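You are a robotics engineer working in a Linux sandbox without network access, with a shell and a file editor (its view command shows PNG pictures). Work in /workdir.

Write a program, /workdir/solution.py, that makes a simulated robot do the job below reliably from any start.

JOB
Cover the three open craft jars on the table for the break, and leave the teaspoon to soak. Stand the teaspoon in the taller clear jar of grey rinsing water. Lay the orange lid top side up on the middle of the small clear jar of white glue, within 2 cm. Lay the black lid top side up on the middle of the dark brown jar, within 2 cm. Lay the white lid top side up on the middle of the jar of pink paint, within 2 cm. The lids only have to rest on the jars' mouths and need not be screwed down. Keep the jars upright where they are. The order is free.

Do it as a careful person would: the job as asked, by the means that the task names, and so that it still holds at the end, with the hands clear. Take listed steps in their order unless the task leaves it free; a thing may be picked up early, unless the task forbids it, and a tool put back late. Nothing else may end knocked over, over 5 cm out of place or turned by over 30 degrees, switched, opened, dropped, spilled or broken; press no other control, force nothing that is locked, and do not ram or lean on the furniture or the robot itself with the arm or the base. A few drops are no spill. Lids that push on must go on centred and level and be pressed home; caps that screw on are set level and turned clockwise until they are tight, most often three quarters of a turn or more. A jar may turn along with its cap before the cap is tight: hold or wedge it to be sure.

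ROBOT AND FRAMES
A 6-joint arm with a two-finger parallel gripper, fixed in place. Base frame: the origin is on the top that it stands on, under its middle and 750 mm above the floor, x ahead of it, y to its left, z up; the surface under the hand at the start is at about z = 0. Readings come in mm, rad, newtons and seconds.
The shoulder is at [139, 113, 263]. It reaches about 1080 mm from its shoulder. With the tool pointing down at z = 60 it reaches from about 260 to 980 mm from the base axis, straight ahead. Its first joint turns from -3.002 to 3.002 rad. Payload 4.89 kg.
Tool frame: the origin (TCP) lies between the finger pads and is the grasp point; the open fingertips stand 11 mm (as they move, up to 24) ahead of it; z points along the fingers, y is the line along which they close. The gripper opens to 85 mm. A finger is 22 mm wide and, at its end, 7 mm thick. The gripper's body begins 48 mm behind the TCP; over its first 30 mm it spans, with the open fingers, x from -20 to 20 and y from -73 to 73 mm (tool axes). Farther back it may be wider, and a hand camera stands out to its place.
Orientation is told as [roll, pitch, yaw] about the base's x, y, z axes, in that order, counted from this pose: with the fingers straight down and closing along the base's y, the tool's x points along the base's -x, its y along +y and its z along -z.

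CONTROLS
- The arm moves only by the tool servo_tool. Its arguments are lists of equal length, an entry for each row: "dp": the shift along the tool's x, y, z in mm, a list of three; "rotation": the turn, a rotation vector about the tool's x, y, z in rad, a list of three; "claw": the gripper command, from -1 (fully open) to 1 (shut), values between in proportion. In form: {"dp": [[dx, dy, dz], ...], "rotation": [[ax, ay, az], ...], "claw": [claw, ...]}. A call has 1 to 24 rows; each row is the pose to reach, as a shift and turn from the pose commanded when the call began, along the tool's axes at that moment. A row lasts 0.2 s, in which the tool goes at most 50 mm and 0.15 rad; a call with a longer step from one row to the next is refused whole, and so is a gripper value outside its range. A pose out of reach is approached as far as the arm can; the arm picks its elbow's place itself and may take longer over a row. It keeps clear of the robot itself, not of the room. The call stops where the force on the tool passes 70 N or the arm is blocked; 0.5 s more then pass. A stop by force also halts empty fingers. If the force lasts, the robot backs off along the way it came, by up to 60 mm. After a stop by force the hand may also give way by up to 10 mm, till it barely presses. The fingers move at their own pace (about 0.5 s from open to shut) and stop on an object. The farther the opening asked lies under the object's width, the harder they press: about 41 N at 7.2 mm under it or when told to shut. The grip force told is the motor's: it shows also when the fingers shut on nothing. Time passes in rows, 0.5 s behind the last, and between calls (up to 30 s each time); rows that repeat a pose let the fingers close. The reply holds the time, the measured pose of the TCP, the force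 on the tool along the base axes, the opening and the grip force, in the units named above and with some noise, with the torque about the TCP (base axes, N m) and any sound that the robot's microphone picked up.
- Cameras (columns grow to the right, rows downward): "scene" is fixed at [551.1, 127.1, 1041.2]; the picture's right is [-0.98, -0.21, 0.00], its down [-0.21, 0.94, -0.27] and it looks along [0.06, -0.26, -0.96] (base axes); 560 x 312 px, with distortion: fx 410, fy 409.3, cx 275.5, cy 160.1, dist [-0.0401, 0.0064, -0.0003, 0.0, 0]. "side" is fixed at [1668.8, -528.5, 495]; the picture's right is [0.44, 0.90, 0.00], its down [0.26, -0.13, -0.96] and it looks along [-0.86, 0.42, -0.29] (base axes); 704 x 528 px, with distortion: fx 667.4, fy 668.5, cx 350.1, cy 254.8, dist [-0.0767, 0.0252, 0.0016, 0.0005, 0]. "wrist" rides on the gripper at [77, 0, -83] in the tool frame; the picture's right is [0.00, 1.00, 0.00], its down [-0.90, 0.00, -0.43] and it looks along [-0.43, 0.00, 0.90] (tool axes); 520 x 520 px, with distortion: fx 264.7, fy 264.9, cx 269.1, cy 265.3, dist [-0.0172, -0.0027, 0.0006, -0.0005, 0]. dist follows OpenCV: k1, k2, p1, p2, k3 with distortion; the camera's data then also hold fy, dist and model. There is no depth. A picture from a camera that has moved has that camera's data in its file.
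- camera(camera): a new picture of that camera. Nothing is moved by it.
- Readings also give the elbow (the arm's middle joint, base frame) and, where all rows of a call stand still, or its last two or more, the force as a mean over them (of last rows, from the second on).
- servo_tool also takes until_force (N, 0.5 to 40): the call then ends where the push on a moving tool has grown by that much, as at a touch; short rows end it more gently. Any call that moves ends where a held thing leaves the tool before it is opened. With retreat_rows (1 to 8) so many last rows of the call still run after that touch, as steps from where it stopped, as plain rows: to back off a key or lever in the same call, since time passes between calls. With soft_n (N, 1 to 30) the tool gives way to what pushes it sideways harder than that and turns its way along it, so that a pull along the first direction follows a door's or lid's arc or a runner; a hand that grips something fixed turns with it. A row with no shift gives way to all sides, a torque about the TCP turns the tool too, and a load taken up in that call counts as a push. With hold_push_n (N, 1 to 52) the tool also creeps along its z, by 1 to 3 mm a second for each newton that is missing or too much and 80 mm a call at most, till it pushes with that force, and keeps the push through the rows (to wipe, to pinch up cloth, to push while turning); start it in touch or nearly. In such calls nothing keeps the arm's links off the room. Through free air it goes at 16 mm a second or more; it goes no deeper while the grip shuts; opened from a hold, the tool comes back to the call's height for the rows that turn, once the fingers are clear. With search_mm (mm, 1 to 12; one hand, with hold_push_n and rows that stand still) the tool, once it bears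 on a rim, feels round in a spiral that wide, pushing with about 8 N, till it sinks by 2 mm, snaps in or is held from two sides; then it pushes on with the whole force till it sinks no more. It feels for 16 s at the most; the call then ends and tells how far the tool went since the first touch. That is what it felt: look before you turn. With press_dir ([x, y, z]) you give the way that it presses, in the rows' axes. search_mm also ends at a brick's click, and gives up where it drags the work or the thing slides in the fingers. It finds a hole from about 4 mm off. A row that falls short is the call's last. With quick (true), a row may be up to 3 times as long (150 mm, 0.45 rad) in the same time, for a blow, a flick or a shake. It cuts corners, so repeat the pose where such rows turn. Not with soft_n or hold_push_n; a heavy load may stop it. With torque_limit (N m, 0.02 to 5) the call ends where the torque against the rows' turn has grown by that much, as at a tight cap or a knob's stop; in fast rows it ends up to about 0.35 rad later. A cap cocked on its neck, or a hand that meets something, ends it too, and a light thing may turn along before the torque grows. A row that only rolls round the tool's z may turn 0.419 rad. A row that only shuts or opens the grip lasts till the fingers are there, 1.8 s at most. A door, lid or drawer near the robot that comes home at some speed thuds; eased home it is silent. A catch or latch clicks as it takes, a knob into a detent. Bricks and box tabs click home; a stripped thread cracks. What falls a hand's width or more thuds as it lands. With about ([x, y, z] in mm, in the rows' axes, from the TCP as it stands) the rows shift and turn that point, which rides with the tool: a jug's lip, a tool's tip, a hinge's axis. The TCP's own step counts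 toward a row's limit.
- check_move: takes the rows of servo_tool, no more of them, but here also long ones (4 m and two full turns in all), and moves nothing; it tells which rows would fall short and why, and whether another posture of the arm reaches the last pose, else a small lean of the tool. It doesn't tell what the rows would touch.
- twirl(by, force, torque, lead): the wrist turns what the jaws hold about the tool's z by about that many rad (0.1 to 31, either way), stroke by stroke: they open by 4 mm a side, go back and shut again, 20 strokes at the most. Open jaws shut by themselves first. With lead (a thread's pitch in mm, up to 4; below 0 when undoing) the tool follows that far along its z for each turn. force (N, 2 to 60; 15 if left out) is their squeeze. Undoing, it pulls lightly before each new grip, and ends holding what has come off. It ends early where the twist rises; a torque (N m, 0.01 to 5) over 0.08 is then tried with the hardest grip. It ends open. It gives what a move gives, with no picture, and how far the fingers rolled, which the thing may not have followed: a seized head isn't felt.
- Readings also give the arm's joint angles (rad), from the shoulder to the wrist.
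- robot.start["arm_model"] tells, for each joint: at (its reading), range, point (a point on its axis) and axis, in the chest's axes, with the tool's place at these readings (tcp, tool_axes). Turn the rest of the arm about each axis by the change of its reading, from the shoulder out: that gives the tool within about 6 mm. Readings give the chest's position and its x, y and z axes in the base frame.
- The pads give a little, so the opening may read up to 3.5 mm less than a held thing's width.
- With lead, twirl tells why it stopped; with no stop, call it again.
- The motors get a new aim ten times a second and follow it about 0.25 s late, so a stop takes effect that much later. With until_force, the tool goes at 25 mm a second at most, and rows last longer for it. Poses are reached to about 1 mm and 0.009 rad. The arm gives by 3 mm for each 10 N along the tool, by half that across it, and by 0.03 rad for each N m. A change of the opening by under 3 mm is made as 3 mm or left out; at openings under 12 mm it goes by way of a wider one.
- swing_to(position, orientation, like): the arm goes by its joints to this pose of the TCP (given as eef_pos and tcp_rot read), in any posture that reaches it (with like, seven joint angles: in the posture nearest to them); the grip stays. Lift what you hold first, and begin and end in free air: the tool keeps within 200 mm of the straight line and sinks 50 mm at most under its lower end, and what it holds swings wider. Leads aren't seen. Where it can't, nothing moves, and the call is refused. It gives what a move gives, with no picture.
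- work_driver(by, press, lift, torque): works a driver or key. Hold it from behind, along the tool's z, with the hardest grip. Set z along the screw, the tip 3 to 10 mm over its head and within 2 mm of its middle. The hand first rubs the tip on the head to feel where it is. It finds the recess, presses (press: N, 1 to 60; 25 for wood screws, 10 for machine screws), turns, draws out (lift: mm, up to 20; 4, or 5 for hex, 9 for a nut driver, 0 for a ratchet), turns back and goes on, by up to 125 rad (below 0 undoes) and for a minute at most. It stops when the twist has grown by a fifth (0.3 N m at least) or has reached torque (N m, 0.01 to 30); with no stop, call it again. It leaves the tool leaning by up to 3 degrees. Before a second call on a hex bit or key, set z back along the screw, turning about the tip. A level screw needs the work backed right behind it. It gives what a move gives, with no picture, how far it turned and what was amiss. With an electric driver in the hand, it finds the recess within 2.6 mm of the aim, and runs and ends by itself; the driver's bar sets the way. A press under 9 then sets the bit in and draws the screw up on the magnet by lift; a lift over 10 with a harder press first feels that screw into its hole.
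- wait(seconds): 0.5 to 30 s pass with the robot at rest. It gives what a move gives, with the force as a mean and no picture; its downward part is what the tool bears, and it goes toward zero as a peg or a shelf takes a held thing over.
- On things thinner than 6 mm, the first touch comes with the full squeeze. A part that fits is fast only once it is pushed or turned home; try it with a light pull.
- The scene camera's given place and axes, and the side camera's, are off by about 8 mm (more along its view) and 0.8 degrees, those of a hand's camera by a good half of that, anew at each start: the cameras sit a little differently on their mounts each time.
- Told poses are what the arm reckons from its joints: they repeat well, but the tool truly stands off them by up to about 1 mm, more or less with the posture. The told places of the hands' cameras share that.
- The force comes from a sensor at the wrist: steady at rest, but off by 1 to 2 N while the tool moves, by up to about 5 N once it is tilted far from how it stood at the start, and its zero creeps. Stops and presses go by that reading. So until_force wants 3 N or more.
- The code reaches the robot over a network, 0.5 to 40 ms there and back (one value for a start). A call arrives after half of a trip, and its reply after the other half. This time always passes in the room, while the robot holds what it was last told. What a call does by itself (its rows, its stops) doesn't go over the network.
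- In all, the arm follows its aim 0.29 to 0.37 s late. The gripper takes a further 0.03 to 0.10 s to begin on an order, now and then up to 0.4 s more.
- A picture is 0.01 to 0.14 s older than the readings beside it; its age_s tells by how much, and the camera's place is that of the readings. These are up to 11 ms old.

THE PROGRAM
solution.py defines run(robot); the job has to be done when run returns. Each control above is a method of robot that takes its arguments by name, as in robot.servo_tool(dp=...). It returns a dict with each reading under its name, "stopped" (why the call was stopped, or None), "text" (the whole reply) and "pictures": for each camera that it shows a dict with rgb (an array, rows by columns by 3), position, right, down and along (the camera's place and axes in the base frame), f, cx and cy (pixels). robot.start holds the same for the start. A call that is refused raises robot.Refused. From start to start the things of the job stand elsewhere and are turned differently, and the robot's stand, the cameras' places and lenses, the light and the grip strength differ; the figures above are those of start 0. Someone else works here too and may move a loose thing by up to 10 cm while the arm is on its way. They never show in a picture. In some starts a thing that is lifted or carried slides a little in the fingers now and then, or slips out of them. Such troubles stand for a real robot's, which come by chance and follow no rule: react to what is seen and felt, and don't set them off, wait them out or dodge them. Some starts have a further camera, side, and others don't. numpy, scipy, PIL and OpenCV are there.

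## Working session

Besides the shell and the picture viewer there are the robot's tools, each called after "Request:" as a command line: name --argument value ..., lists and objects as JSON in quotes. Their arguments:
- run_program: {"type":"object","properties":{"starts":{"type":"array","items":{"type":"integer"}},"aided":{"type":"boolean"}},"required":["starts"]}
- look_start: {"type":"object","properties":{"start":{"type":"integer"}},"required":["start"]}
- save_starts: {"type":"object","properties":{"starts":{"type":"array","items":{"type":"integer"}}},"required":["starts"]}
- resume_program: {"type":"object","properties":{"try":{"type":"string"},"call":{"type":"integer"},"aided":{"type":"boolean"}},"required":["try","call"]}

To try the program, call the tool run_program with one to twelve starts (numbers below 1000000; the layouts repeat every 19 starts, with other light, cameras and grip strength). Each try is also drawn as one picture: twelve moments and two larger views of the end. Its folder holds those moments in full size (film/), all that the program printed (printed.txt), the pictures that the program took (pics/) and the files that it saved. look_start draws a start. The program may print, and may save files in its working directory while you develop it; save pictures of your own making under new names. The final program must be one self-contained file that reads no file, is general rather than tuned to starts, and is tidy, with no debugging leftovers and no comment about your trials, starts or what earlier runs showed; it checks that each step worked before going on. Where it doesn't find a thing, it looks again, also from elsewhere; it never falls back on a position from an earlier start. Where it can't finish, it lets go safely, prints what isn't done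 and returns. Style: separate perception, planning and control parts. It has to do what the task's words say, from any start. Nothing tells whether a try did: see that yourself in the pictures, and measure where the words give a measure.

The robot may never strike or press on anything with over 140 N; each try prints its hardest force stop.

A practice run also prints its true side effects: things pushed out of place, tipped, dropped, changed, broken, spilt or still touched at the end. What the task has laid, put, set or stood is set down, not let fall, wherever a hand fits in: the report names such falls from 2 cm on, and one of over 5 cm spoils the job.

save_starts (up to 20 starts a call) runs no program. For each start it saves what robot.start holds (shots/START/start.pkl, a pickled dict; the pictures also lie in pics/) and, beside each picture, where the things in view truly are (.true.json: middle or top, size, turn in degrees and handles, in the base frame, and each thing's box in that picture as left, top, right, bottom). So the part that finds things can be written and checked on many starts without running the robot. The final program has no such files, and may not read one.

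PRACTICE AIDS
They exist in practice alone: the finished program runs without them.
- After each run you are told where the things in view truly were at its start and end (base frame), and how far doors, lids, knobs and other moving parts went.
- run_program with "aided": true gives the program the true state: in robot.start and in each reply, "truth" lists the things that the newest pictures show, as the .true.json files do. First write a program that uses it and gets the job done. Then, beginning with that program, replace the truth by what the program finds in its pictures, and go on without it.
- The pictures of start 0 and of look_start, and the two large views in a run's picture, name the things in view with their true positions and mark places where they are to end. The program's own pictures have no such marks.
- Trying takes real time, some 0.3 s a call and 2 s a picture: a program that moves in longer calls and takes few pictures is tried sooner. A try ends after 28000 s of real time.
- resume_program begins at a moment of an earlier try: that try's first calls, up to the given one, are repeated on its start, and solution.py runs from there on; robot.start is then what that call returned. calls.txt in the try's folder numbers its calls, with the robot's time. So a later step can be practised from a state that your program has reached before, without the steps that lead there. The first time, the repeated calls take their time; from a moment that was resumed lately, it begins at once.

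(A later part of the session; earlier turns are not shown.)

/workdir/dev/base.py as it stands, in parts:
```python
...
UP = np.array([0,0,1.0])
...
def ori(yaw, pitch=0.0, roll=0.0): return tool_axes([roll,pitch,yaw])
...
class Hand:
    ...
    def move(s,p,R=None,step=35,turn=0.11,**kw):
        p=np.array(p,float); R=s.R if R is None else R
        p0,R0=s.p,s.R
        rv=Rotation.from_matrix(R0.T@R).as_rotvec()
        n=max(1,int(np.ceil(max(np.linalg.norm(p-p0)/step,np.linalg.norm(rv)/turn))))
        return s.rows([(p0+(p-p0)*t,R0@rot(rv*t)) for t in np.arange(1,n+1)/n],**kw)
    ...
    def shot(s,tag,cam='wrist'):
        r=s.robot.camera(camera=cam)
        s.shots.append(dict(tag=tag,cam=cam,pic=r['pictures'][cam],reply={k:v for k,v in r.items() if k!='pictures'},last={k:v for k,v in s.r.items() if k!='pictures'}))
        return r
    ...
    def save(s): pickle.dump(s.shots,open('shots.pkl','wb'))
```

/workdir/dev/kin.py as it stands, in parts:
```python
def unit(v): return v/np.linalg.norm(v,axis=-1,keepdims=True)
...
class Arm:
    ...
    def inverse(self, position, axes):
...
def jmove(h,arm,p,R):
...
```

Request:
run_program --starts '[15]' --aided true

```text
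start 15: the program ran to its end; ended at 28 s after 60 calls; force stops 0; side effects: none; picture: runs/003_start15/film.png
truly, at the start (base frame, mm): teaspoon middle [922.0, 68.0, 7.0], turned 133.0 degrees; water jar middle [549.0, -242.0, 40.0], turned -167.0 degrees; glue jar lid middle [670.0, 70.0, 7.0], turned 90.0 degrees; glue jar middle [221.0, -102.0, 25.0], turned -20.0 degrees; resin jar lid middle [510.0, 70.0, 7.0], turned 90.0 degrees; resin jar middle [674.0, -23.0, 25.0], turned -72.0 degrees; pink paint jar lid middle [800.0, 80.0, 7.0], turned 90.0 degrees; pink paint jar middle [542.0, -105.0, 25.0], turned 123.0 degrees
truly, at the end (base frame, mm): teaspoon middle [922.0, 68.0, 7.0], turned 133.0 degrees; water jar middle [549.0, -242.0, 40.0], turned -167.0 degrees; glue jar lid middle [670.0, 70.0, 7.0], turned 90.0 degrees; glue jar middle [221.0, -102.0, 25.0], turned -20.0 degrees; resin jar lid middle [510.0, 70.0, 7.0], turned 90.0 degrees; resin jar middle [674.0, -23.0, 25.0], turned -72.0 degrees; pink paint jar lid middle [800.0, 80.0, 7.0], turned 90.0 degrees; pink paint jar middle [542.0, -105.0, 25.0], turned 123.0 degrees; sponge middle [390.0, -175.0, 16.0]; sequin sachet middle [337.0, -328.0, 10.0], turned 87.0 degrees; stopper middle [305.0, -322.0, 10.0], turned -147.0 degrees; steel dish middle [321.0, -342.0, 6.0], turned 90.0 degrees; glitter tube middle [313.0, -343.0, 8.0], turned -147.0 degrees; plywood plaque middle [610.0, -379.0, 3.0], turned 90.0 degrees; foam brush middle [229.0, -307.0, 13.0], turned 106.0 degrees
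ody; short by 91.0 mm and 0.681 rad; no clear 
66 200 False [-1.3  -0.16  3.    2.84  1.57 -0.73] would fall short: row 1 (row 1: the arm would meet the robot's body; short by 75.0 mm and 0.0 rad; another pos
66 230 False [-1.19 -0.02  2.92  2.89  1.57 -0.62] would fall short: row 1 (row 1: the arm would meet the robot's body; short by 49.0 mm and 0.0 rad; another pos
66 260 False [-1.11  0.06  2.83  2.89  1.57 -0.54] would fall short: row 1 (row 1: the arm would meet the robot's body; short by 19.0 mm and 0.0 rad; no clear po
66 290 True [-1.05  0.12  2.75  2.86  1.57 -0.48] every row is in reach
66 320 True [-1.    0.17  2.66  2.84  1.57 -0.43] every row is in reach
66 350 True [-0.96  0.22  2.58  2.8   1.57 -0.39] every row is in reach
66 380 True [-0.93  0.27  2.5   2.77  1.57 -0.36] every row is in reach
150 200 False [-1.3  -0.81  2.81  2.    1.57 -0.73] would fall short: row 1 (row 1: the arm would meet the robot's body; short by 27.0 mm and 0.0 rad; no clear po
150 230 True [-1.19 -0.58  2.77  2.19  1.57 -0.62] every row is in reach
150 260 True [-1.11 -0.41  2.71  2.3   1.57 -0.54] every row is in reach
150 290 True [-1.05 -0.28  2.64  2.36  1.57 -0.48] every row is in reach
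150 320 True [-1.   -0.17  2.58  2.4   1.57 -0.43] every row is in reach
150 350 True [-0.96 -0.08  2.5   2.42  1.57 -0.39] every row is in reach
150 380 True [-0.93 -0.    2.43  2.43  1.57 -0.36] every row is in reach
300 200 True [-1.3  -0.94  2.44  1.5   1.57 -0.73] every row is in reach
300 230 True [-1.19 -0.8   2.41  1.61  1.57 -0.62] every row is in reach
300 260 True [-1.11 -0.68  2.38  1.71  1.57 -0.54] every row is in reach
300 290 True [-1.05 -0.56  2.34  1.78  1.57 -0.48] every row is in reach
300 320 True [-1.   -0.46  2.29  1.83  1.57 -0.43] every row is in reach
300 350 True [-0.96 -0.36  2.24  1.88  1.57 -0.39] every row is in reach
300 380 True [-0.93 -0.27  2.18  1.91  1.57 -0.36] every row is in reach
[[0.9, -0.2, -0.9], [-0.4, 0.3, -0.1], [0.1, -0.9, -0.1], [-0.3, 0.0, -0.2]] [0.0, 0.0, -0.004]
[[0.5, 0.8, 0.6], [-0.6, 0.2, -0.5], [-0.2, -0.8, 0.6], [0.4, 0.6, -0.4]] [0.0, 0.0, -0.004]
[[-0.1, 0.2, 0.4], [-0.1, 0.1, -0.6], [0.5, -1.0, 0.3], [-0.4, 0.7, 0.3]] [0.0, 0.0, 0.005]
[[0.6, -0.4, 0.3], [-0.1, 0.6, -0.9], [-0.5, -0.8, 0.2], [0.1, 0.5, 0.1]] [0.002, 0.0, -0.005]
[[0.0, -0.5, 0.1], [0.0, -0.6, 0.1], [0.4, 1.0, 0.4], [-0.1, -0.2, -0.8]] [0.002, 0.0, 0.003]
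[[-0.0, 0.0, 0.7], [-0.0, -0.3, -0.4], [-0.0, -0.1, -0.4], [-0.3, 0.9, 0.7]] [0.004, 0.0, 0.005]
```

```bash
cd /workdir; sed -e 's/would fall short: row 1 (row 1://' -e 's/another posture.*//' runs/*_start15/printed.txt | cut -c1-230
```

```text
[ 0.44 -0.1   1.95  1.85  1.57  0.44] [0.443, -0.103, 0.0, 1.95, 1.848, 1.569, 0.443] [393.9 307.4 337.1] [393.9 307.4 337.1] {'origin': array([ 60.,   0., 263.]), 'upper': np.float64(425.0616000280795), 'fore': np.float64(392.052
       [-1.6 ,  1.89],
       [ 0.25,  2.8 ],
       [-1.09,  4.7 ],
       [ 0.45,  2.69],
       [-2.99,  2.99]])}
-120 -45 [-0.51  0.29  2.66  2.46  2.21  2.31] [[230.0, -96.0, 285.0], [296.0, 21.0, 285.0], [373.0, -23.0, 237.0]] every row is in reach
-120 -30 [-0.68  0.16  2.8   2.73  2.05  2.03] [[168.0, -88.0, 298.0], [253.0, 16.0, 298.0], [328.0, -46.0, 276.0]]  the arm would meet the robot's body; short by 22.0 mm and 0.192 rad; no clear 
-90 45 [-1.85  0.11  2.78  2.12  1.37  0.21] [[20.0, -141.0, 306.0], [149.0, -177.0, 306.0], [129.0, -247.0, 237.0]]  the arm would meet the robot's body; short by 21.0 mm and 0.157 rad; no clear 
-60 30 [-1.48  0.    2.75  2.23  1.5   0.12] [[74.0, -149.0, 325.0], [208.0, -137.0, 325.0], [216.0, -223.0, 276.0]]  the arm would meet the robot's body; short by 8.0 mm and 0.035 rad; no clear p
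-60 45 [-1.5   0.21  2.61  2.03  1.49  0.08] [[75.0, -212.0, 308.0], [209.0, -202.0, 308.0], [214.0, -273.0, 237.0]]  the arm would meet the robot's body; short by 9.0 mm and 0.052 rad; no clear p
-30 30 [-1.23  0.07  2.67  2.23  1.64 -0.12] [[122.0, -173.0, 325.0], [248.0, -127.0, 325.0], [277.0, -209.0, 276.0]] every row is in reach
-30 45 [-1.21  0.26  2.51  1.99  1.65 -0.08] [[150.0, -235.0, 308.0], [275.0, -187.0, 308.0], [300.0, -254.0, 237.0]] every row is in reach
0 30 [-1.01  0.11  2.65  2.28  1.79 -0.39] [[163.0, -163.0, 322.0], [276.0, -92.0, 322.0], [323.0, -167.0, 276.0]] every row is in reach
0 45 [-0.94  0.29  2.48  2.02  1.84 -0.27] [[214.0, -213.0, 305.0], [323.0, -134.0, 305.0], [366.0, -194.0, 237.0]] every row is in reach
30 30 [-0.82  0.12  2.69  2.43  1.93 -0.71] [[181.0, -130.0, 314.0], [279.0, -39.0, 314.0], [342.0, -107.0, 276.0]] every row is in reach
30 45 [-0.71  0.29  2.53  2.15  2.03 -0.51] [[245.0, -159.0, 299.0], [332.0, -58.0, 299.0], [392.0, -109.0, 237.0]] every row is in reach
60 30 [-0.68  0.16  2.8   2.73  2.05 -1.11] [[168.0, -88.0, 298.0], [253.0, 16.0, 298.0], [328.0, -46.0, 276.0]]  the arm would meet the robot's body; short by 8.0 mm and 0.035 rad; no clear p
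60 45 [-0.51  0.29  2.66  2.46  2.21 -0.83] [[230.0, -96.0, 285.0], [296.0, 21.0, 285.0], [373.0, -23.0, 237.0]] every row is in reach
90 -45 [-1.85  0.11  2.78  2.12  1.37 -2.93] [[20.0, -141.0, 306.0], [149.0, -177.0, 306.0], [129.0, -247.0, 237.0]]  the arm would meet the robot's body; short by 91.0 mm and 0.681 rad; no clear 
66 200 False [-1.3  -0.16  3.    2.84  1.57 -0.73]  the arm would meet the robot's body; short by 75.0 mm and 0.0 rad; another pos
66 230 False [-1.19 -0.02  2.92  2.89  1.57 -0.62]  the arm would meet the robot's body; short by 49.0 mm and 0.0 rad; another pos
66 260 False [-1.11  0.06  2.83  2.89  1.57 -0.54]  the arm would meet the robot's body; short by 19.0 mm and 0.0 rad; no clear po
66 290 True [-1.05  0.12  2.75  2.86  1.57 -0.48] every row is in reach
66 320 True [-1.    0.17  2.66  2.84  1.57 -0.43] every row is in reach
66 350 True [-0.96  0.22  2.58  2.8   1.57 -0.39] every row is in reach
66 380 True [-0.93  0.27  2.5   2.77  1.57 -0.36] every row is in reach
150 200 False [-1.3  -0.81  2.81  2.    1.57 -0.73]  the arm would meet the robot's body; short by 27.0 mm and 0.0 rad; no clear po
150 230 True [-1.19 -0.58  2.77  2.19  1.57 -0.62] every row is in reach
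150 260 True [-1.11 -0.41  2.71  2.3   1.57 -0.54] every row is in reach
150 290 True [-1.05 -0.28  2.64  2.36  1.57 -0.48] every row is in reach
150 320 True [-1.   -0.17  2.58  2.4   1.57 -0.43] every row is in reach
150 350 True [-0.96 -0.08  2.5   2.42  1.57 -0.39] every row is in reach
150 380 True [-0.93 -0.    2.43  2.43  1.57 -0.36] every row is in reach
300 200 True [-1.3  -0.94  2.44  1.5   1.57 -0.73] every row is in reach
300 230 True [-1.19 -0.8   2.41  1.61  1.57 -0.62] every row is in reach
300 260 True [-1.11 -0.68  2.38  1.71  1.57 -0.54] every row is in reach
300 290 True [-1.05 -0.56  2.34  1.78  1.57 -0.48] every row is in reach
300 320 True [-1.   -0.46  2.29  1.83  1.57 -0.43] every row is in reach
300 350 True [-0.96 -0.36  2.24  1.88  1.57 -0.39] every row is in reach
300 380 True [-0.93 -0.27  2.18  1.91  1.57 -0.36] every row is in reach
[[0.9, -0.2, -0.9], [-0.4, 0.3, -0.1], [0.1, -0.9, -0.1], [-0.3, 0.0, -0.2]] [0.0, 0.0, -0.004]
[[0.5, 0.8, 0.6], [-0.6, 0.2, -0.5], [-0.2, -0.8, 0.6], [0.4, 0.6, -0.4]] [0.0, 0.0, -0.004]
[[-0.1, 0.2, 0.4], [-0.1, 0.1, -0.6], [0.5, -1.0, 0.3], [-0.4, 0.7, 0.3]] [0.0, 0.0, 0.005]
[[0.6, -0.4, 0.3], [-0.1, 0.6, -0.9], [-0.5, -0.8, 0.2], [0.1, 0.5, 0.1]] [0.002, 0.0, -0.005]
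[[0.0, -0.5, 0.1], [0.0, -0.6, 0.1], [0.4, 1.0, 0.4], [-0.1, -0.2, -0.8]] [0.002, 0.0, 0.003]
[[-0.0, 0.0, 0.7], [-0.0, -0.3, -0.4], [-0.0, -0.1, -0.4], [-0.3, 0.9, 0.7]] [0.004, 0.0, 0.005]
```

```bash
cd /workdir/dev; cat > e3.py <<'E'
def run(robot):
    h=Hand(robot); arm=Arm(robot.start)
    T={t['name']:t for t in robot.start['truth']}
    p=robot.start['pictures']['scene']
    aim=p['position']-p['along']*p['position'][2]/p['along'][2]
    out=unit((aim-arm.origin)*[1,1,0]); az=np.arctan2(out[1],out[0]); side=np.cross(UP,out)
    pickle.dump({k:v for k,v in robot.start.items()},open('start.pkl','wb'))
    for f,l in ((260,-200),(520,-200),(780,-200),(760,0),(780,200),(520,200),(520,0),(260,0),(260,200)):
        n=arm.origin*[1,1,0]+out*f+side*l
        yaw=az-np.sign(l)*np.radians(50 if f>300 else 20)
        R=ori(yaw)
        if jmove(h,arm,n+[0,0,280]-R[:,0]*77,R):
            r=h.shot('survey'); T.update({t['name']:t for t in r['truth']})
    rng=np.random.default_rng(int(abs(h.p[0]*100+p['position'][0]*10)))
    names=['glue jar','pink paint jar','resin jar','water jar','glue jar lid','resin jar lid','pink paint jar lid','teaspoon']
    for n in sorted(names,key=lambda n:np.hypot(*T[n]['centre'][:2])):
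        c=np.array(T[n]['centre'],float)*[1,1,0]; a=np.arctan2(c[1],c[0]-60); rad=np.hypot(c[0]-60,c[1])
        for k in range(200):
            R=ori(a+(rng.uniform(-2.4,2.4) if rad>350 else rng.uniform(-.3,.3)),0 if k<20 else rng.uniform(-0.4,0.4))
            t=c+np.r_[rng.normal(0,4,2),rng.uniform(190,215)+(25 if n=='water jar' else 0)]-R@[77,0,-83]
            q,ok=arm.inverse(t,R)
            if ok and q[2]<2.7: break
        if h.p[2]<165: 
            q,ok=arm.inverse(h.p+[0,0,50],h.R)
            if ok: h.move(h.p+[0,0,50])
        if arm.inverse(t+[0,0,50],R)[1]: jmove(h,arm,t+[0,0,50],R)
        jmove(h,arm,t,R); r=h.shot(n); T.update({t['name']:t for t in r['truth']})
    h.save()
E
cat base.py kin.py e3.py > ../solution.py
```

```text
(no output)
```

Request:
run_program --starts '[19,20,21,22,23,24,25,26,27,28,29,30]' --aided true

```text
start 19: the program ran to its end; ended at 78 s after 51 calls; force stops 0; side effects: none; picture: runs/004_start19/film.png
truly, at the start (base frame, mm): teaspoon middle [921.0, 55.0, 7.0], turned -77.0 degrees; water jar middle [638.0, -237.0, 40.0], turned -170.0 degrees; glue jar lid middle [670.0, 70.0, 7.0], turned 90.0 degrees; glue jar middle [471.0, -61.0, 25.0], turned 20.0 degrees; resin jar lid middle [510.0, 70.0, 7.0], turned 90.0 degrees; resin jar middle [710.0, -26.0, 25.0], turned -23.0 degrees; pink paint jar lid middle [800.0, 80.0, 7.0], turned 90.0 degrees; pink paint jar middle [650.0, -119.0, 25.0], turned 18.0 degrees; sponge middle [390.0, -175.0, 16.0]; plywood plaque middle [610.0, -379.0, 3.0], turned 90.0 degrees; big clay pot middle [580.0, -535.0, 86.0], turned 90.0 degrees; sequin sachet middle [337.0, -328.0, 10.0], turned 87.0 degrees; plywood plaque middle [695.0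, -379.0, 3.0], turned 90.0 degrees; steel dish middle [321.0, -342.0, 6.0], turned 90.0 degrees; stopper middle [305.0, -322.0, 10.0], turned -147.0 degrees; glitter tube middle [313.0, -344.0, 8.0], turned -147.0 degrees
truly, at the end (base frame, mm): teaspoon middle [921.0, 55.0, 7.0], turned -77.0 degrees; water jar middle [638.0, -237.0, 40.0], turned -170.0 degrees; glue jar lid middle [670.0, 70.0, 7.0], turned 90.0 degrees; glue jar middle [471.0, -61.0, 25.0], turned 20.0 degrees; resin jar lid middle [510.0, 70.0, 7.0], turned 90.0 degrees; resin jar middle [710.0, -26.0, 25.0], turned -23.0 degrees; pink paint jar lid middle [800.0, 80.0, 7.0], turned 90.0 degrees; pink paint jar middle [650.0, -119.0, 25.0], turned 18.0 degrees; ink pad middle [965.0, -210.0, 8.0], turned 180.0 degrees; rubber stamp middle [850.0, -275.0, 39.0], turned 180.0 degrees; gift card middle [980.0, -370.0, 0.0], turned -180.0 degrees; mount card middle [865.0, -380.0, 1.0], turned 174.0 degrees; mount card middle [790.0, -385.0, 1.0], turned 180.0 degrees
truly, parts that move: wheel plate turns from 0 (shut) to 360 (open) degrees: -0 at the start, -0 to -0 on the way, -0 at the end; glue trigger slides from 0 (shut) to 10 (open) mm: -0 at the start, -0 to -0 on the way, -0 at the end; punch lever turns from 0 (shut) to 18 (open) degrees: -0 at the start, -0 to -0 on the way, -0 at the end; glue gun power key slides from 0 (shut) to 3 (open) mm: -0 at the start, -0 to -0 on the way, -0 at the end

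start 20: the program ran to its end; ended at 92 s after 53 calls; force stops 0; side effects: none; picture: runs/004_start20/film.png
truly, at the start (base frame, mm): teaspoon middle [974.0, 33.0, 7.0], turned -13.0 degrees; water jar middle [531.0, -276.0, 40.0], turned -74.0 degrees; glue jar lid middle [670.0, 70.0, 7.0], turned 90.0 degrees; glue jar middle [415.0, 16.0, 25.0], turned -171.0 degrees; resin jar lid middle [510.0, 70.0, 7.0], turned 90.0 degrees; resin jar middle [823.0, -49.0, 25.0], turned 119.0 degrees; pink paint jar lid middle [800.0, 80.0, 7.0], turned 90.0 degrees; pink paint jar middle [524.0, -40.0, 25.0], turned -130.0 degrees; sponge middle [390.0, -175.0, 16.0]
truly, at the end (base frame, mm): teaspoon middle [974.0, 33.0, 7.0], turned -13.0 degrees; water jar middle [531.0, -276.0, 40.0], turned -74.0 degrees; glue jar lid middle [670.0, 70.0, 7.0], turned 90.0 degrees; glue jar middle [415.0, 16.0, 25.0], turned -171.0 degrees; resin jar lid middle [510.0, 70.0, 7.0], turned 90.0 degrees; resin jar middle [823.0, -49.0, 25.0], turned 119.0 degrees; pink paint jar lid middle [800.0, 80.0, 7.0], turned 90.0 degrees; pink paint jar middle [524.0, -40.0, 25.0], turned -130.0 degrees; ink pad middle [965.0, -209.0, 8.0], turned -180.0 degrees; rubber stamp middle [850.0, -275.0, 39.0], turned -180.0 degrees; gift card middle [980.0, -370.0, 0.0], turned -180.0 degrees; mount card middle [865.0, -380.0, 1.0], turned 174.0 degrees; mount card middle [790.0, -385.0, 1.0], turned -180.0 degrees; plywood plaque middle [695.0, -379.0, 3.0], turned 90.0 degrees
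truly, parts that move: wheel plate turns from 0 (shut) to 360 (open) degrees: -0 at the start, -0 to -0 on the way, -0 at the end; glue trigger slides from 0 (shut) to 10 (open) mm: -0 at the start, -0 to -0 on the way, -0 at the end; punch lever turns from 0 (shut) to 18 (open) degrees: -0 at the start, -0 to -0 on the way, -0 at the end

start 21: the program ran to its end; ended at 73 s after 50 calls; force stops 0; side effects: none; picture: runs/004_start21/film.png
truly, at the start (base frame, mm): teaspoon middle [971.0, -15.0, 7.0], turned -59.0 degrees; water jar middle [505.0, -266.0, 40.0], turned 177.0 degrees; glue jar lid middle [670.0, 70.0, 7.0], turned 90.0 degrees; glue jar middle [507.0, -51.0, 25.0], turned 24.0 degrees; resin jar lid middle [510.0, 70.0, 7.0], turned 90.0 degrees; resin jar middle [611.0, -69.0, 25.0], turned -174.0 degrees; pink paint jar lid middle [800.0, 80.0, 7.0], turned 90.0 degrees; pink paint jar middle [394.0, 42.0, 25.0], turned -31.0 degrees
truly, at the end (base frame, mm): teaspoon middle [971.0, -15.0, 7.0], turned -59.0 degrees; water jar middle [505.0, -266.0, 40.0], turned 177.0 degrees; glue jar lid middle [670.0, 70.0, 7.0], turned 90.0 degrees; glue jar middle [507.0, -51.0, 25.0], turned 24.0 degrees; resin jar lid middle [510.0, 70.0, 7.0], turned 90.0 degrees; resin jar middle [611.0, -69.0, 25.0], turned -174.0 degrees; pink paint jar lid middle [800.0, 80.0, 7.0], turned 90.0 degrees; pink paint jar middle [394.0, 42.0, 25.0], turned -31.0 degrees; ink pad middle [965.0, -210.0, 8.0], turned 180.0 degrees; rubber stamp middle [850.0, -275.0, 39.0], turned 180.0 degrees; gift card middle [980.0, -370.0, 0.0], turned -180.0 degrees
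truly, parts that move: wheel plate turns from 0 (shut) to 360 (open) degrees: -0 at the start, -0 to -0 on the way, -0 at the end; glue trigger slides from 0 (shut) to 10 (open) mm: -0 at the start, -0 to -0 on the way, -0 at the end; punch lever turns from 0 (shut) to 18 (open) degrees: -0 at the start, -0 to -0 on the way, -0 at the end; glue gun power key slides from 0 (shut) to 3 (open) mm: -0 at the start, -0 to -0 on the way, -0 at the end

start 22: the program ran to its end; ended at 66 s after 50 calls; force stops 0; side effects: none; picture: runs/004_start22/film.png
truly, at the start (base frame, mm): teaspoon middle [644.0, -622.0, 7.0], turned -155.0 degrees; water jar middle [351.0, -561.0, 40.0], turned -148.0 degrees; glue jar lid middle [523.0, -424.0, 7.0], turned 45.0 degrees; glue jar middle [287.0, -400.0, 25.0], turned 0.0 degrees; resin jar lid middle [410.0, -311.0, 7.0], turned 45.0 degrees; resin jar middle [469.0, -487.0, 25.0], turned -128.0 degrees; pink paint jar lid middle [622.0, -509.0, 7.0], turned 45.0 degrees; pink paint jar middle [220.0, -271.0, 25.0], turned -34.0 degrees; sponge middle [152.0, -400.0, 16.0]
truly, at the end (base frame, mm): teaspoon middle [644.0, -622.0, 7.0], turned -155.0 degrees; water jar middle [351.0, -561.0, 40.0], turned -148.0 degrees; glue jar lid middle [523.0, -424.0, 7.0], turned 45.0 degrees; glue jar middle [287.0, -400.0, 25.0], turned 0.0 degrees; resin jar lid middle [410.0, -311.0, 7.0], turned 45.0 degrees; resin jar middle [469.0, -487.0, 25.0], turned -128.0 degrees; pink paint jar lid middle [622.0, -509.0, 7.0], turned 45.0 degrees; pink paint jar middle [220.0, -271.0, 25.0], turned -34.0 degrees; ink pad middle [534.0, -831.0, 8.0], turned 135.0 degrees; rubber stamp middle [407.0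, -795.0, 39.0], turned 135.0 degrees

start 23: the program ran to its end; ended at 80 s after 52 calls; force stops 0; side effects: none; picture: runs/004_start23/film.png
truly, at the start (base frame, mm): teaspoon middle [940.0, -47.0, 7.0], turned -84.0 degrees; water jar middle [694.0, -222.0, 40.0], turned 32.0 degrees; glue jar lid middle [670.0, 70.0, 7.0], turned 90.0 degrees; glue jar middle [372.0, 68.0, 25.0], turned -33.0 degrees; resin jar lid middle [510.0, 70.0, 7.0], turned 90.0 degrees; resin jar middle [853.0, -87.0, 25.0], turned 107.0 degrees; pink paint jar lid middle [800.0, 80.0, 7.0], turned 90.0 degrees; pink paint jar middle [624.0, -55.0, 25.0], turned 46.0 degrees
truly, at the end (base frame, mm): teaspoon middle [940.0, -47.0, 7.0], turned -84.0 degrees; water jar middle [694.0, -222.0, 40.0], turned 32.0 degrees; glue jar lid middle [670.0, 70.0, 7.0], turned 90.0 degrees; glue jar middle [372.0, 68.0, 25.0], turned -33.0 degrees; resin jar lid middle [510.0, 70.0, 7.0], turned 90.0 degrees; resin jar middle [853.0, -87.0, 25.0], turned 107.0 degrees; pink paint jar lid middle [800.0, 80.0, 7.0], turned 90.0 degrees; pink paint jar middle [624.0, -55.0, 25.0], turned 46.0 degrees; ink pad middle [965.0, -210.0, 8.0], turned 180.0 degrees; rubber stamp middle [850.0, -275.0, 39.0], turned 180.0 degrees; gift card middle [980.0, -370.0, 0.0], turned -180.0 degrees; mount card middle [865.0, -380.0, 1.0], turned 174.0 degrees
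truly, parts that move: glue trigger slides from 0 (shut) to 10 (open) mm: -0 at the start, -0 to -0 on the way, -0 at the end; wheel plate turns from 0 (shut) to 360 (open) degrees: -0 at the start, -0 to -0 on the way, -0 at the end; punch lever turns from 0 (shut) to 18 (open) degrees: -0 at the start, -0 to -0 on the way, -0 at the end

start 24: the program ran to its end; ended at 73 s after 50 calls; force stops 0; side effects: none; picture: runs/004_start24/film.png
truly, at the start (base frame, mm): teaspoon middle [958.0, -55.0, 7.0], turned -37.0 degrees; water jar middle [792.0, -189.0, 40.0], turned 3.0 degrees; glue jar lid middle [670.0, 70.0, 7.0], turned 90.0 degrees; glue jar middle [366.0, 25.0, 25.0], turned -107.0 degrees; resin jar lid middle [510.0, 70.0, 7.0], turned 90.0 degrees; resin jar middle [693.0, -84.0, 25.0], turned 89.0 degrees; pink paint jar lid middle [800.0, 80.0, 7.0], turned 90.0 degrees; pink paint jar middle [539.0, -21.0, 25.0], turned 39.0 degrees
truly, at the end (base frame, mm): teaspoon middle [958.0, -55.0, 7.0], turned -37.0 degrees; water jar middle [792.0, -189.0, 40.0], turned 3.0 degrees; glue jar lid middle [670.0, 70.0, 7.0], turned 90.0 degrees; glue jar middle [366.0, 25.0, 25.0], turned -107.0 degrees; resin jar lid middle [510.0, 70.0, 7.0], turned 90.0 degrees; resin jar middle [693.0, -84.0, 25.0], turned 89.0 degrees; pink paint jar lid middle [800.0, 80.0, 7.0], turned 90.0 degrees; pink paint jar middle [539.0, -21.0, 25.0], turned 39.0 degrees; ink pad middle [965.0, -210.0, 8.0], turned 180.0 degrees; rubber stamp middle [850.0, -275.0, 39.0], turned 180.0 degrees; gift card middle [980.0, -370.0, 0.0], turned -180.0 degrees; mount card middle [865.0, -380.0, 1.0], turned 174.0 degrees; mount card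 middle [790.0, -385.0, 1.0], turned 180.0 degrees; plywood plaque middle [695.0, -379.0, 3.0], turned 90.0 degrees; glue gun power key middle [929.0, -522.0, 24.0], slid to -0.0 (shut 0.0, open 3.0); glue trigger middle [940.0, -540.0, 87.0], slid to -0.0 (shut 0.0, open 10.0)
truly, parts that move: glue trigger slides from 0 (shut) to 10 (open) mm: -0 at the start, -0 to -0 on the way, -0 at the end; glue gun power key slides from 0 (shut) to 3 (open) mm: -0 at the start, -0 to -0 on the way, -0 at the end

start 25: the program ran to its end; ended at 83 s after 51 calls; force stops 0; side effects: none; picture: runs/004_start25/film.png
truly, at the start (base frame, mm): teaspoon middle [917.0, 65.0, 7.0], turned -76.0 degrees; water jar middle [634.0, -266.0, 40.0], turned 90.0 degrees; glue jar lid middle [620.0, 70.0, 7.0], turned 90.0 degrees; glue jar middle [457.0, -19.0, 25.0], turned 144.0 degrees; resin jar lid middle [460.0, 70.0, 7.0], turned 90.0 degrees; resin jar middle [760.0, -91.0, 25.0], turned -160.0 degrees; pink paint jar lid middle [750.0, 80.0, 7.0], turned 90.0 degrees; pink paint jar middle [545.0, -95.0, 25.0], turned -177.0 degrees
truly, at the end (base frame, mm): teaspoon middle [917.0, 65.0, 7.0], turned -76.0 degrees; water jar middle [634.0, -266.0, 40.0], turned 90.0 degrees; glue jar lid middle [620.0, 70.0, 7.0], turned 90.0 degrees; glue jar middle [457.0, -19.0, 25.0], turned 144.0 degrees; resin jar lid middle [460.0, 70.0, 7.0], turned 90.0 degrees; resin jar middle [760.0, -91.0, 25.0], turned -160.0 degrees; pink paint jar lid middle [750.0, 80.0, 7.0], turned 90.0 degrees; pink paint jar middle [545.0, -95.0, 25.0], turned -177.0 degrees; ink pad middle [915.0, -209.0, 8.0], turned -180.0 degrees; rubber stamp middle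 [800.0, -275.0, 39.0], turned -180.0 degrees
truly, parts that move: glue trigger slides from 0 (shut) to 10 (open) mm: -0 at the start, -0 to -0 on the way, -0 at the end; punch lever turns from 0 (shut) to 18 (open) degrees: -0 at the start, -0 to -0 on the way, -0 at the end; wheel plate turns from 0 (shut) to 360 (open) degrees: -0 at the start, -0 to -0 on the way, -0 at the end

start 26: the program ran to its end; ended at 72 s after 52 calls; force stops 0; side effects: none; picture: runs/004_start26/film.png
truly, at the start (base frame, mm): teaspoon middle [721.0, -608.0, 7.0], turned 131.0 degrees; water jar middle [368.0, -561.0, 40.0], turned -36.0 degrees; glue jar lid middle [488.0, -389.0, 7.0], turned 45.0 degrees; glue jar middle [310.0, -328.0, 25.0], turned 29.0 degrees; resin jar lid middle [375.0, -276.0, 7.0], turned 45.0 degrees; resin jar middle [545.0, -607.0, 25.0], turned 108.0 degrees; pink paint jar lid middle [587.0, -474.0, 7.0], turned 45.0 degrees; pink paint jar middle [236.0, -239.0, 25.0], turned 150.0 degrees; sponge middle [117.0, -364.0, 16.0]
truly, at the end (base frame, mm): teaspoon middle [721.0, -608.0, 7.0], turned 131.0 degrees; water jar middle [368.0, -561.0, 40.0], turned -36.0 degrees; glue jar lid middle [488.0, -389.0, 7.0], turned 45.0 degrees; glue jar middle [310.0, -328.0, 25.0], turned 29.0 degrees; resin jar lid middle [375.0, -276.0, 7.0], turned 45.0 degrees; resin jar middle [545.0, -607.0, 25.0], turned 108.0 degrees; pink paint jar lid middle [587.0, -474.0, 7.0], turned 45.0 degrees; pink paint jar middle [236.0, -239.0, 25.0], turned 150.0 degrees; ink pad middle [499.0, -795.0, 8.0], turned 135.0 degrees; rubber stamp middle [371.0, -760.0, 39.0], turned 135.0 degrees
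truly, parts that move: punch lever turns from 0 (shut) to 18 (open) degrees: -0 at the start, -0 to -0 on the way, -0 at the end

start 27: the program ran to its end; ended at 69 s after 50 calls; force stops 0; side effects: none; picture: runs/004_start27/film.png
truly, at the start (base frame, mm): teaspoon middle [566.0, -677.0, 7.0], turned 162.0 degrees; water jar middle [319.0, -569.0, 40.0], turned 147.0 degrees; glue jar lid middle [523.0, -424.0, 7.0], turned 45.0 degrees; glue jar middle [267.0, -257.0, 25.0], turned 105.0 degrees; resin jar lid middle [410.0, -311.0, 7.0], turned 45.0 degrees; resin jar middle [426.0, -529.0, 25.0], turned 144.0 degrees; pink paint jar lid middle [622.0, -509.0, 7.0], turned 45.0 degrees; pink paint jar middle [371.0, -405.0, 25.0], turned 71.0 degrees
truly, at the end (base frame, mm): teaspoon middle [566.0, -677.0, 7.0], turned 162.0 degrees; water jar middle [319.0, -569.0, 40.0], turned 147.0 degrees; glue jar lid middle [523.0, -424.0, 7.0], turned 45.0 degrees; glue jar middle [267.0, -257.0, 25.0], turned 105.0 degrees; resin jar lid middle [410.0, -311.0, 7.0], turned 45.0 degrees; resin jar middle [426.0, -529.0, 25.0], turned 144.0 degrees; pink paint jar lid middle [622.0, -509.0, 7.0], turned 45.0 degrees; pink paint jar middle [371.0, -405.0, 25.0], turned 71.0 degrees; ink pad middle [534.0, -831.0, 8.0], turned 135.0 degrees; rubber stamp middle [406.0, -796.0, 39.0], turned 135.0 degrees; mount card middle [343.0, -880.0, 1.0], turned 129.0 degrees; gift card middle [431.0, -955.0, 0.0], turned 135.0 degrees; mount card middle [286.0, -831.0, 1.0], turned 135.0 degrees; plywood plaque middle [223.0, -760.0, 3.0], turned 45.0 degrees; plywood plaque middle [163.0, -699.0, 3.0], turned 45.0 degrees; glue gun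 middle [289.0, -1040.0, 73.0], turned 135.0 degrees
truly, parts that move: wheel plate turns from 0 (shut) to 360 (open) degrees: -0 at the start, -0 to -0 on the way, -0 at the end; punch lever turns from 0 (shut) to 18 (open) degrees: -0 at the start, -0 to -0 on the way, -0 at the end; glue trigger slides from 0 (shut) to 10 (open) mm: -0 at the start, -0 to -0 on the way, -0 at the end

start 28: the program ran to its end; ended at 90 s after 52 calls; force stops 0; side effects: none; picture: runs/004_start28/film.png
truly, at the start (base frame, mm): teaspoon middle [933.0, -63.0, 7.0], turned -38.0 degrees; water jar middle [520.0, -255.0, 40.0], turned -22.0 degrees; glue jar lid middle [670.0, 70.0, 7.0], turned 90.0 degrees; glue jar middle [560.0, -23.0, 25.0], turned -120.0 degrees; resin jar lid middle [510.0, 70.0, 7.0], turned 90.0 degrees; resin jar middle [806.0, 0.0, 25.0], turned 2.0 degrees; pink paint jar lid middle [800.0, 80.0, 7.0], turned 90.0 degrees; pink paint jar middle [659.0, -30.0, 25.0], turned -158.0 degrees
truly, at the end (base frame, mm): teaspoon middle [933.0, -63.0, 7.0], turned -38.0 degrees; water jar middle [520.0, -255.0, 40.0], turned -22.0 degrees; glue jar lid middle [670.0, 70.0, 7.0], turned 90.0 degrees; glue jar middle [560.0, -23.0, 25.0], turned -120.0 degrees; resin jar lid middle [510.0, 70.0, 7.0], turned 90.0 degrees; resin jar middle [806.0, 0.0, 25.0], turned 2.0 degrees; pink paint jar lid middle [800.0, 80.0, 7.0], turned 90.0 degrees; pink paint jar middle [659.0, -30.0, 25.0], turned -158.0 degrees; ink pad middle [965.0, -209.0, 8.0], turned -180.0 degrees; rubber stamp middle [850.0, -275.0, 39.0], turned -180.0 degrees; gift card middle [980.0, -370.0, 0.0], turned -180.0 degrees; mount card middle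 [865.0, -380.0, 1.0], turned 174.0 degrees; mount card middle [790.0, -385.0, 1.0], turned -180.0 degrees; plywood plaque middle [695.0, -379.0, 3.0], turned 90.0 degrees; glue gun power key middle [929.0, -522.0, 24.0], slid to -0.0 (shut 0.0, open 3.0); glue trigger middle [940.0, -540.0, 87.0], slid to -0.0 (shut 0.0, open 10.0)
truly, parts that move: wheel plate turns from 0 (shut) to 360 (open) degrees: -0 at the start, -0 to -0 on the way, -0 at the end; glue trigger slides from 0 (shut) to 10 (open) mm: -0 at the start, -0 to -0 on the way, -0 at the end; punch lever turns from 0 (shut) to 18 (open) degrees: -0 at the start, -0 to -0 on the way, -0 at the end; glue gun power key slides from 0 (shut) to 3 (open) mm: -0 at the start, -0 to -0 on the way, -0 at the end

start 29: the program ran to its end; ended at 93 s after 53 calls; force stops 0; side effects: none; picture: runs/004_start29/film.png
truly, at the start (base frame, mm): teaspoon middle [918.0, 68.0, 7.0], turned -139.0 degrees; water jar middle [849.0, -150.0, 40.0], turned 97.0 degrees; glue jar lid middle [670.0, 70.0, 7.0], turned 90.0 degrees; glue jar middle [419.0, 37.0, 25.0], turned -93.0 degrees; resin jar lid middle [510.0, 70.0, 7.0], turned 90.0 degrees; resin jar middle [689.0, -33.0, 25.0], turned -55.0 degrees; pink paint jar lid middle [800.0, 80.0, 7.0], turned 90.0 degrees; pink paint jar middle [530.0, -29.0, 25.0], turned 76.0 degrees
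truly, at the end (base frame, mm): teaspoon middle [918.0, 68.0, 7.0], turned -139.0 degrees; water jar middle [849.0, -150.0, 40.0], turned 97.0 degrees; glue jar lid middle [670.0, 70.0, 7.0], turned 90.0 degrees; glue jar middle [419.0, 37.0, 25.0], turned -93.0 degrees; resin jar lid middle [510.0, 70.0, 7.0], turned 90.0 degrees; resin jar middle [689.0, -33.0, 25.0], turned -55.0 degrees; pink paint jar lid middle [800.0, 80.0, 7.0], turned 90.0 degrees; pink paint jar middle [530.0, -29.0, 25.0], turned 76.0 degrees; ink pad middle [965.0, -209.0, 8.0], turned -180.0 degrees; rubber stamp middle [850.0, -275.0, 39.0], turned -180.0 degrees; gift card middle [980.0, -370.0, 0.0], turned -180.0 degrees; mount card middle [865.0, -380.0, 1.0], turned 174.0 degrees; mount card middle [790.0, -385.0, 1.0], turned -180.0 degrees
truly, parts that move: punch lever turns from 0 (shut) to 18 (open) degrees: -0 at the start, -0 to -0 on the way, -0 at the end

start 30: the program ran to its end; ended at 78 s after 52 calls; force stops 0; side effects: none; picture: runs/004_start30/film.png
truly, at the start (base frame, mm): teaspoon middle [-4.0, 941.0, 7.0], turned 178.0 degrees; water jar middle [195.0, 625.0, 40.0], turned -32.0 degrees; glue jar lid middle [-70.0, 620.0, 7.0], turned 180.0 degrees; glue jar middle [-89.0, 177.0, 25.0], turned 149.0 degrees; resin jar lid middle [-70.0, 460.0, 7.0], turned 180.0 degrees; resin jar middle [43.0, 827.0, 25.0], turned 87.0 degrees; pink paint jar lid middle [-80.0, 750.0, 7.0], turned 180.0 degrees; pink paint jar middle [81.0, 604.0, 25.0], turned -113.0 degrees; sponge middle [175.0, 340.0, 16.0]
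truly, at the end (base frame, mm): teaspoon middle [-4.0, 941.0, 7.0], turned 178.0 degrees; water jar middle [195.0, 625.0, 40.0], turned -32.0 degrees; glue jar lid middle [-70.0, 620.0, 7.0], turned 180.0 degrees; glue jar middle [-89.0, 177.0, 25.0], turned 149.0 degrees; resin jar lid middle [-70.0, 460.0, 7.0], turned 180.0 degrees; resin jar middle [43.0, 827.0, 25.0], turned 87.0 degrees; pink paint jar lid middle [-80.0, 750.0, 7.0], turned 180.0 degrees; pink paint jar middle [81.0, 604.0, 25.0], turned -113.0 degrees; ink pad middle [210.0, 915.0, 8.0], turned -90.0 degrees; rubber stamp middle [275.0, 800.0, 39.0], turned -90.0 degrees; gift card middle [370.0, 930.0, 0.0], turned -90.0 degrees; mount card middle [380.0, 815.0, 1.0], turned -96.0 degrees; mount card middle [385.0, 740.0, 1.0], turned -90.0 degrees; plywood plaque middle [379.0, 645.0, 3.0], turned 180.0 degrees
truly, parts that move: punch lever turns from 0 (shut) to 18 (open) degrees: -0 at the start, -0 to -0 on the way, -0 at the end
```

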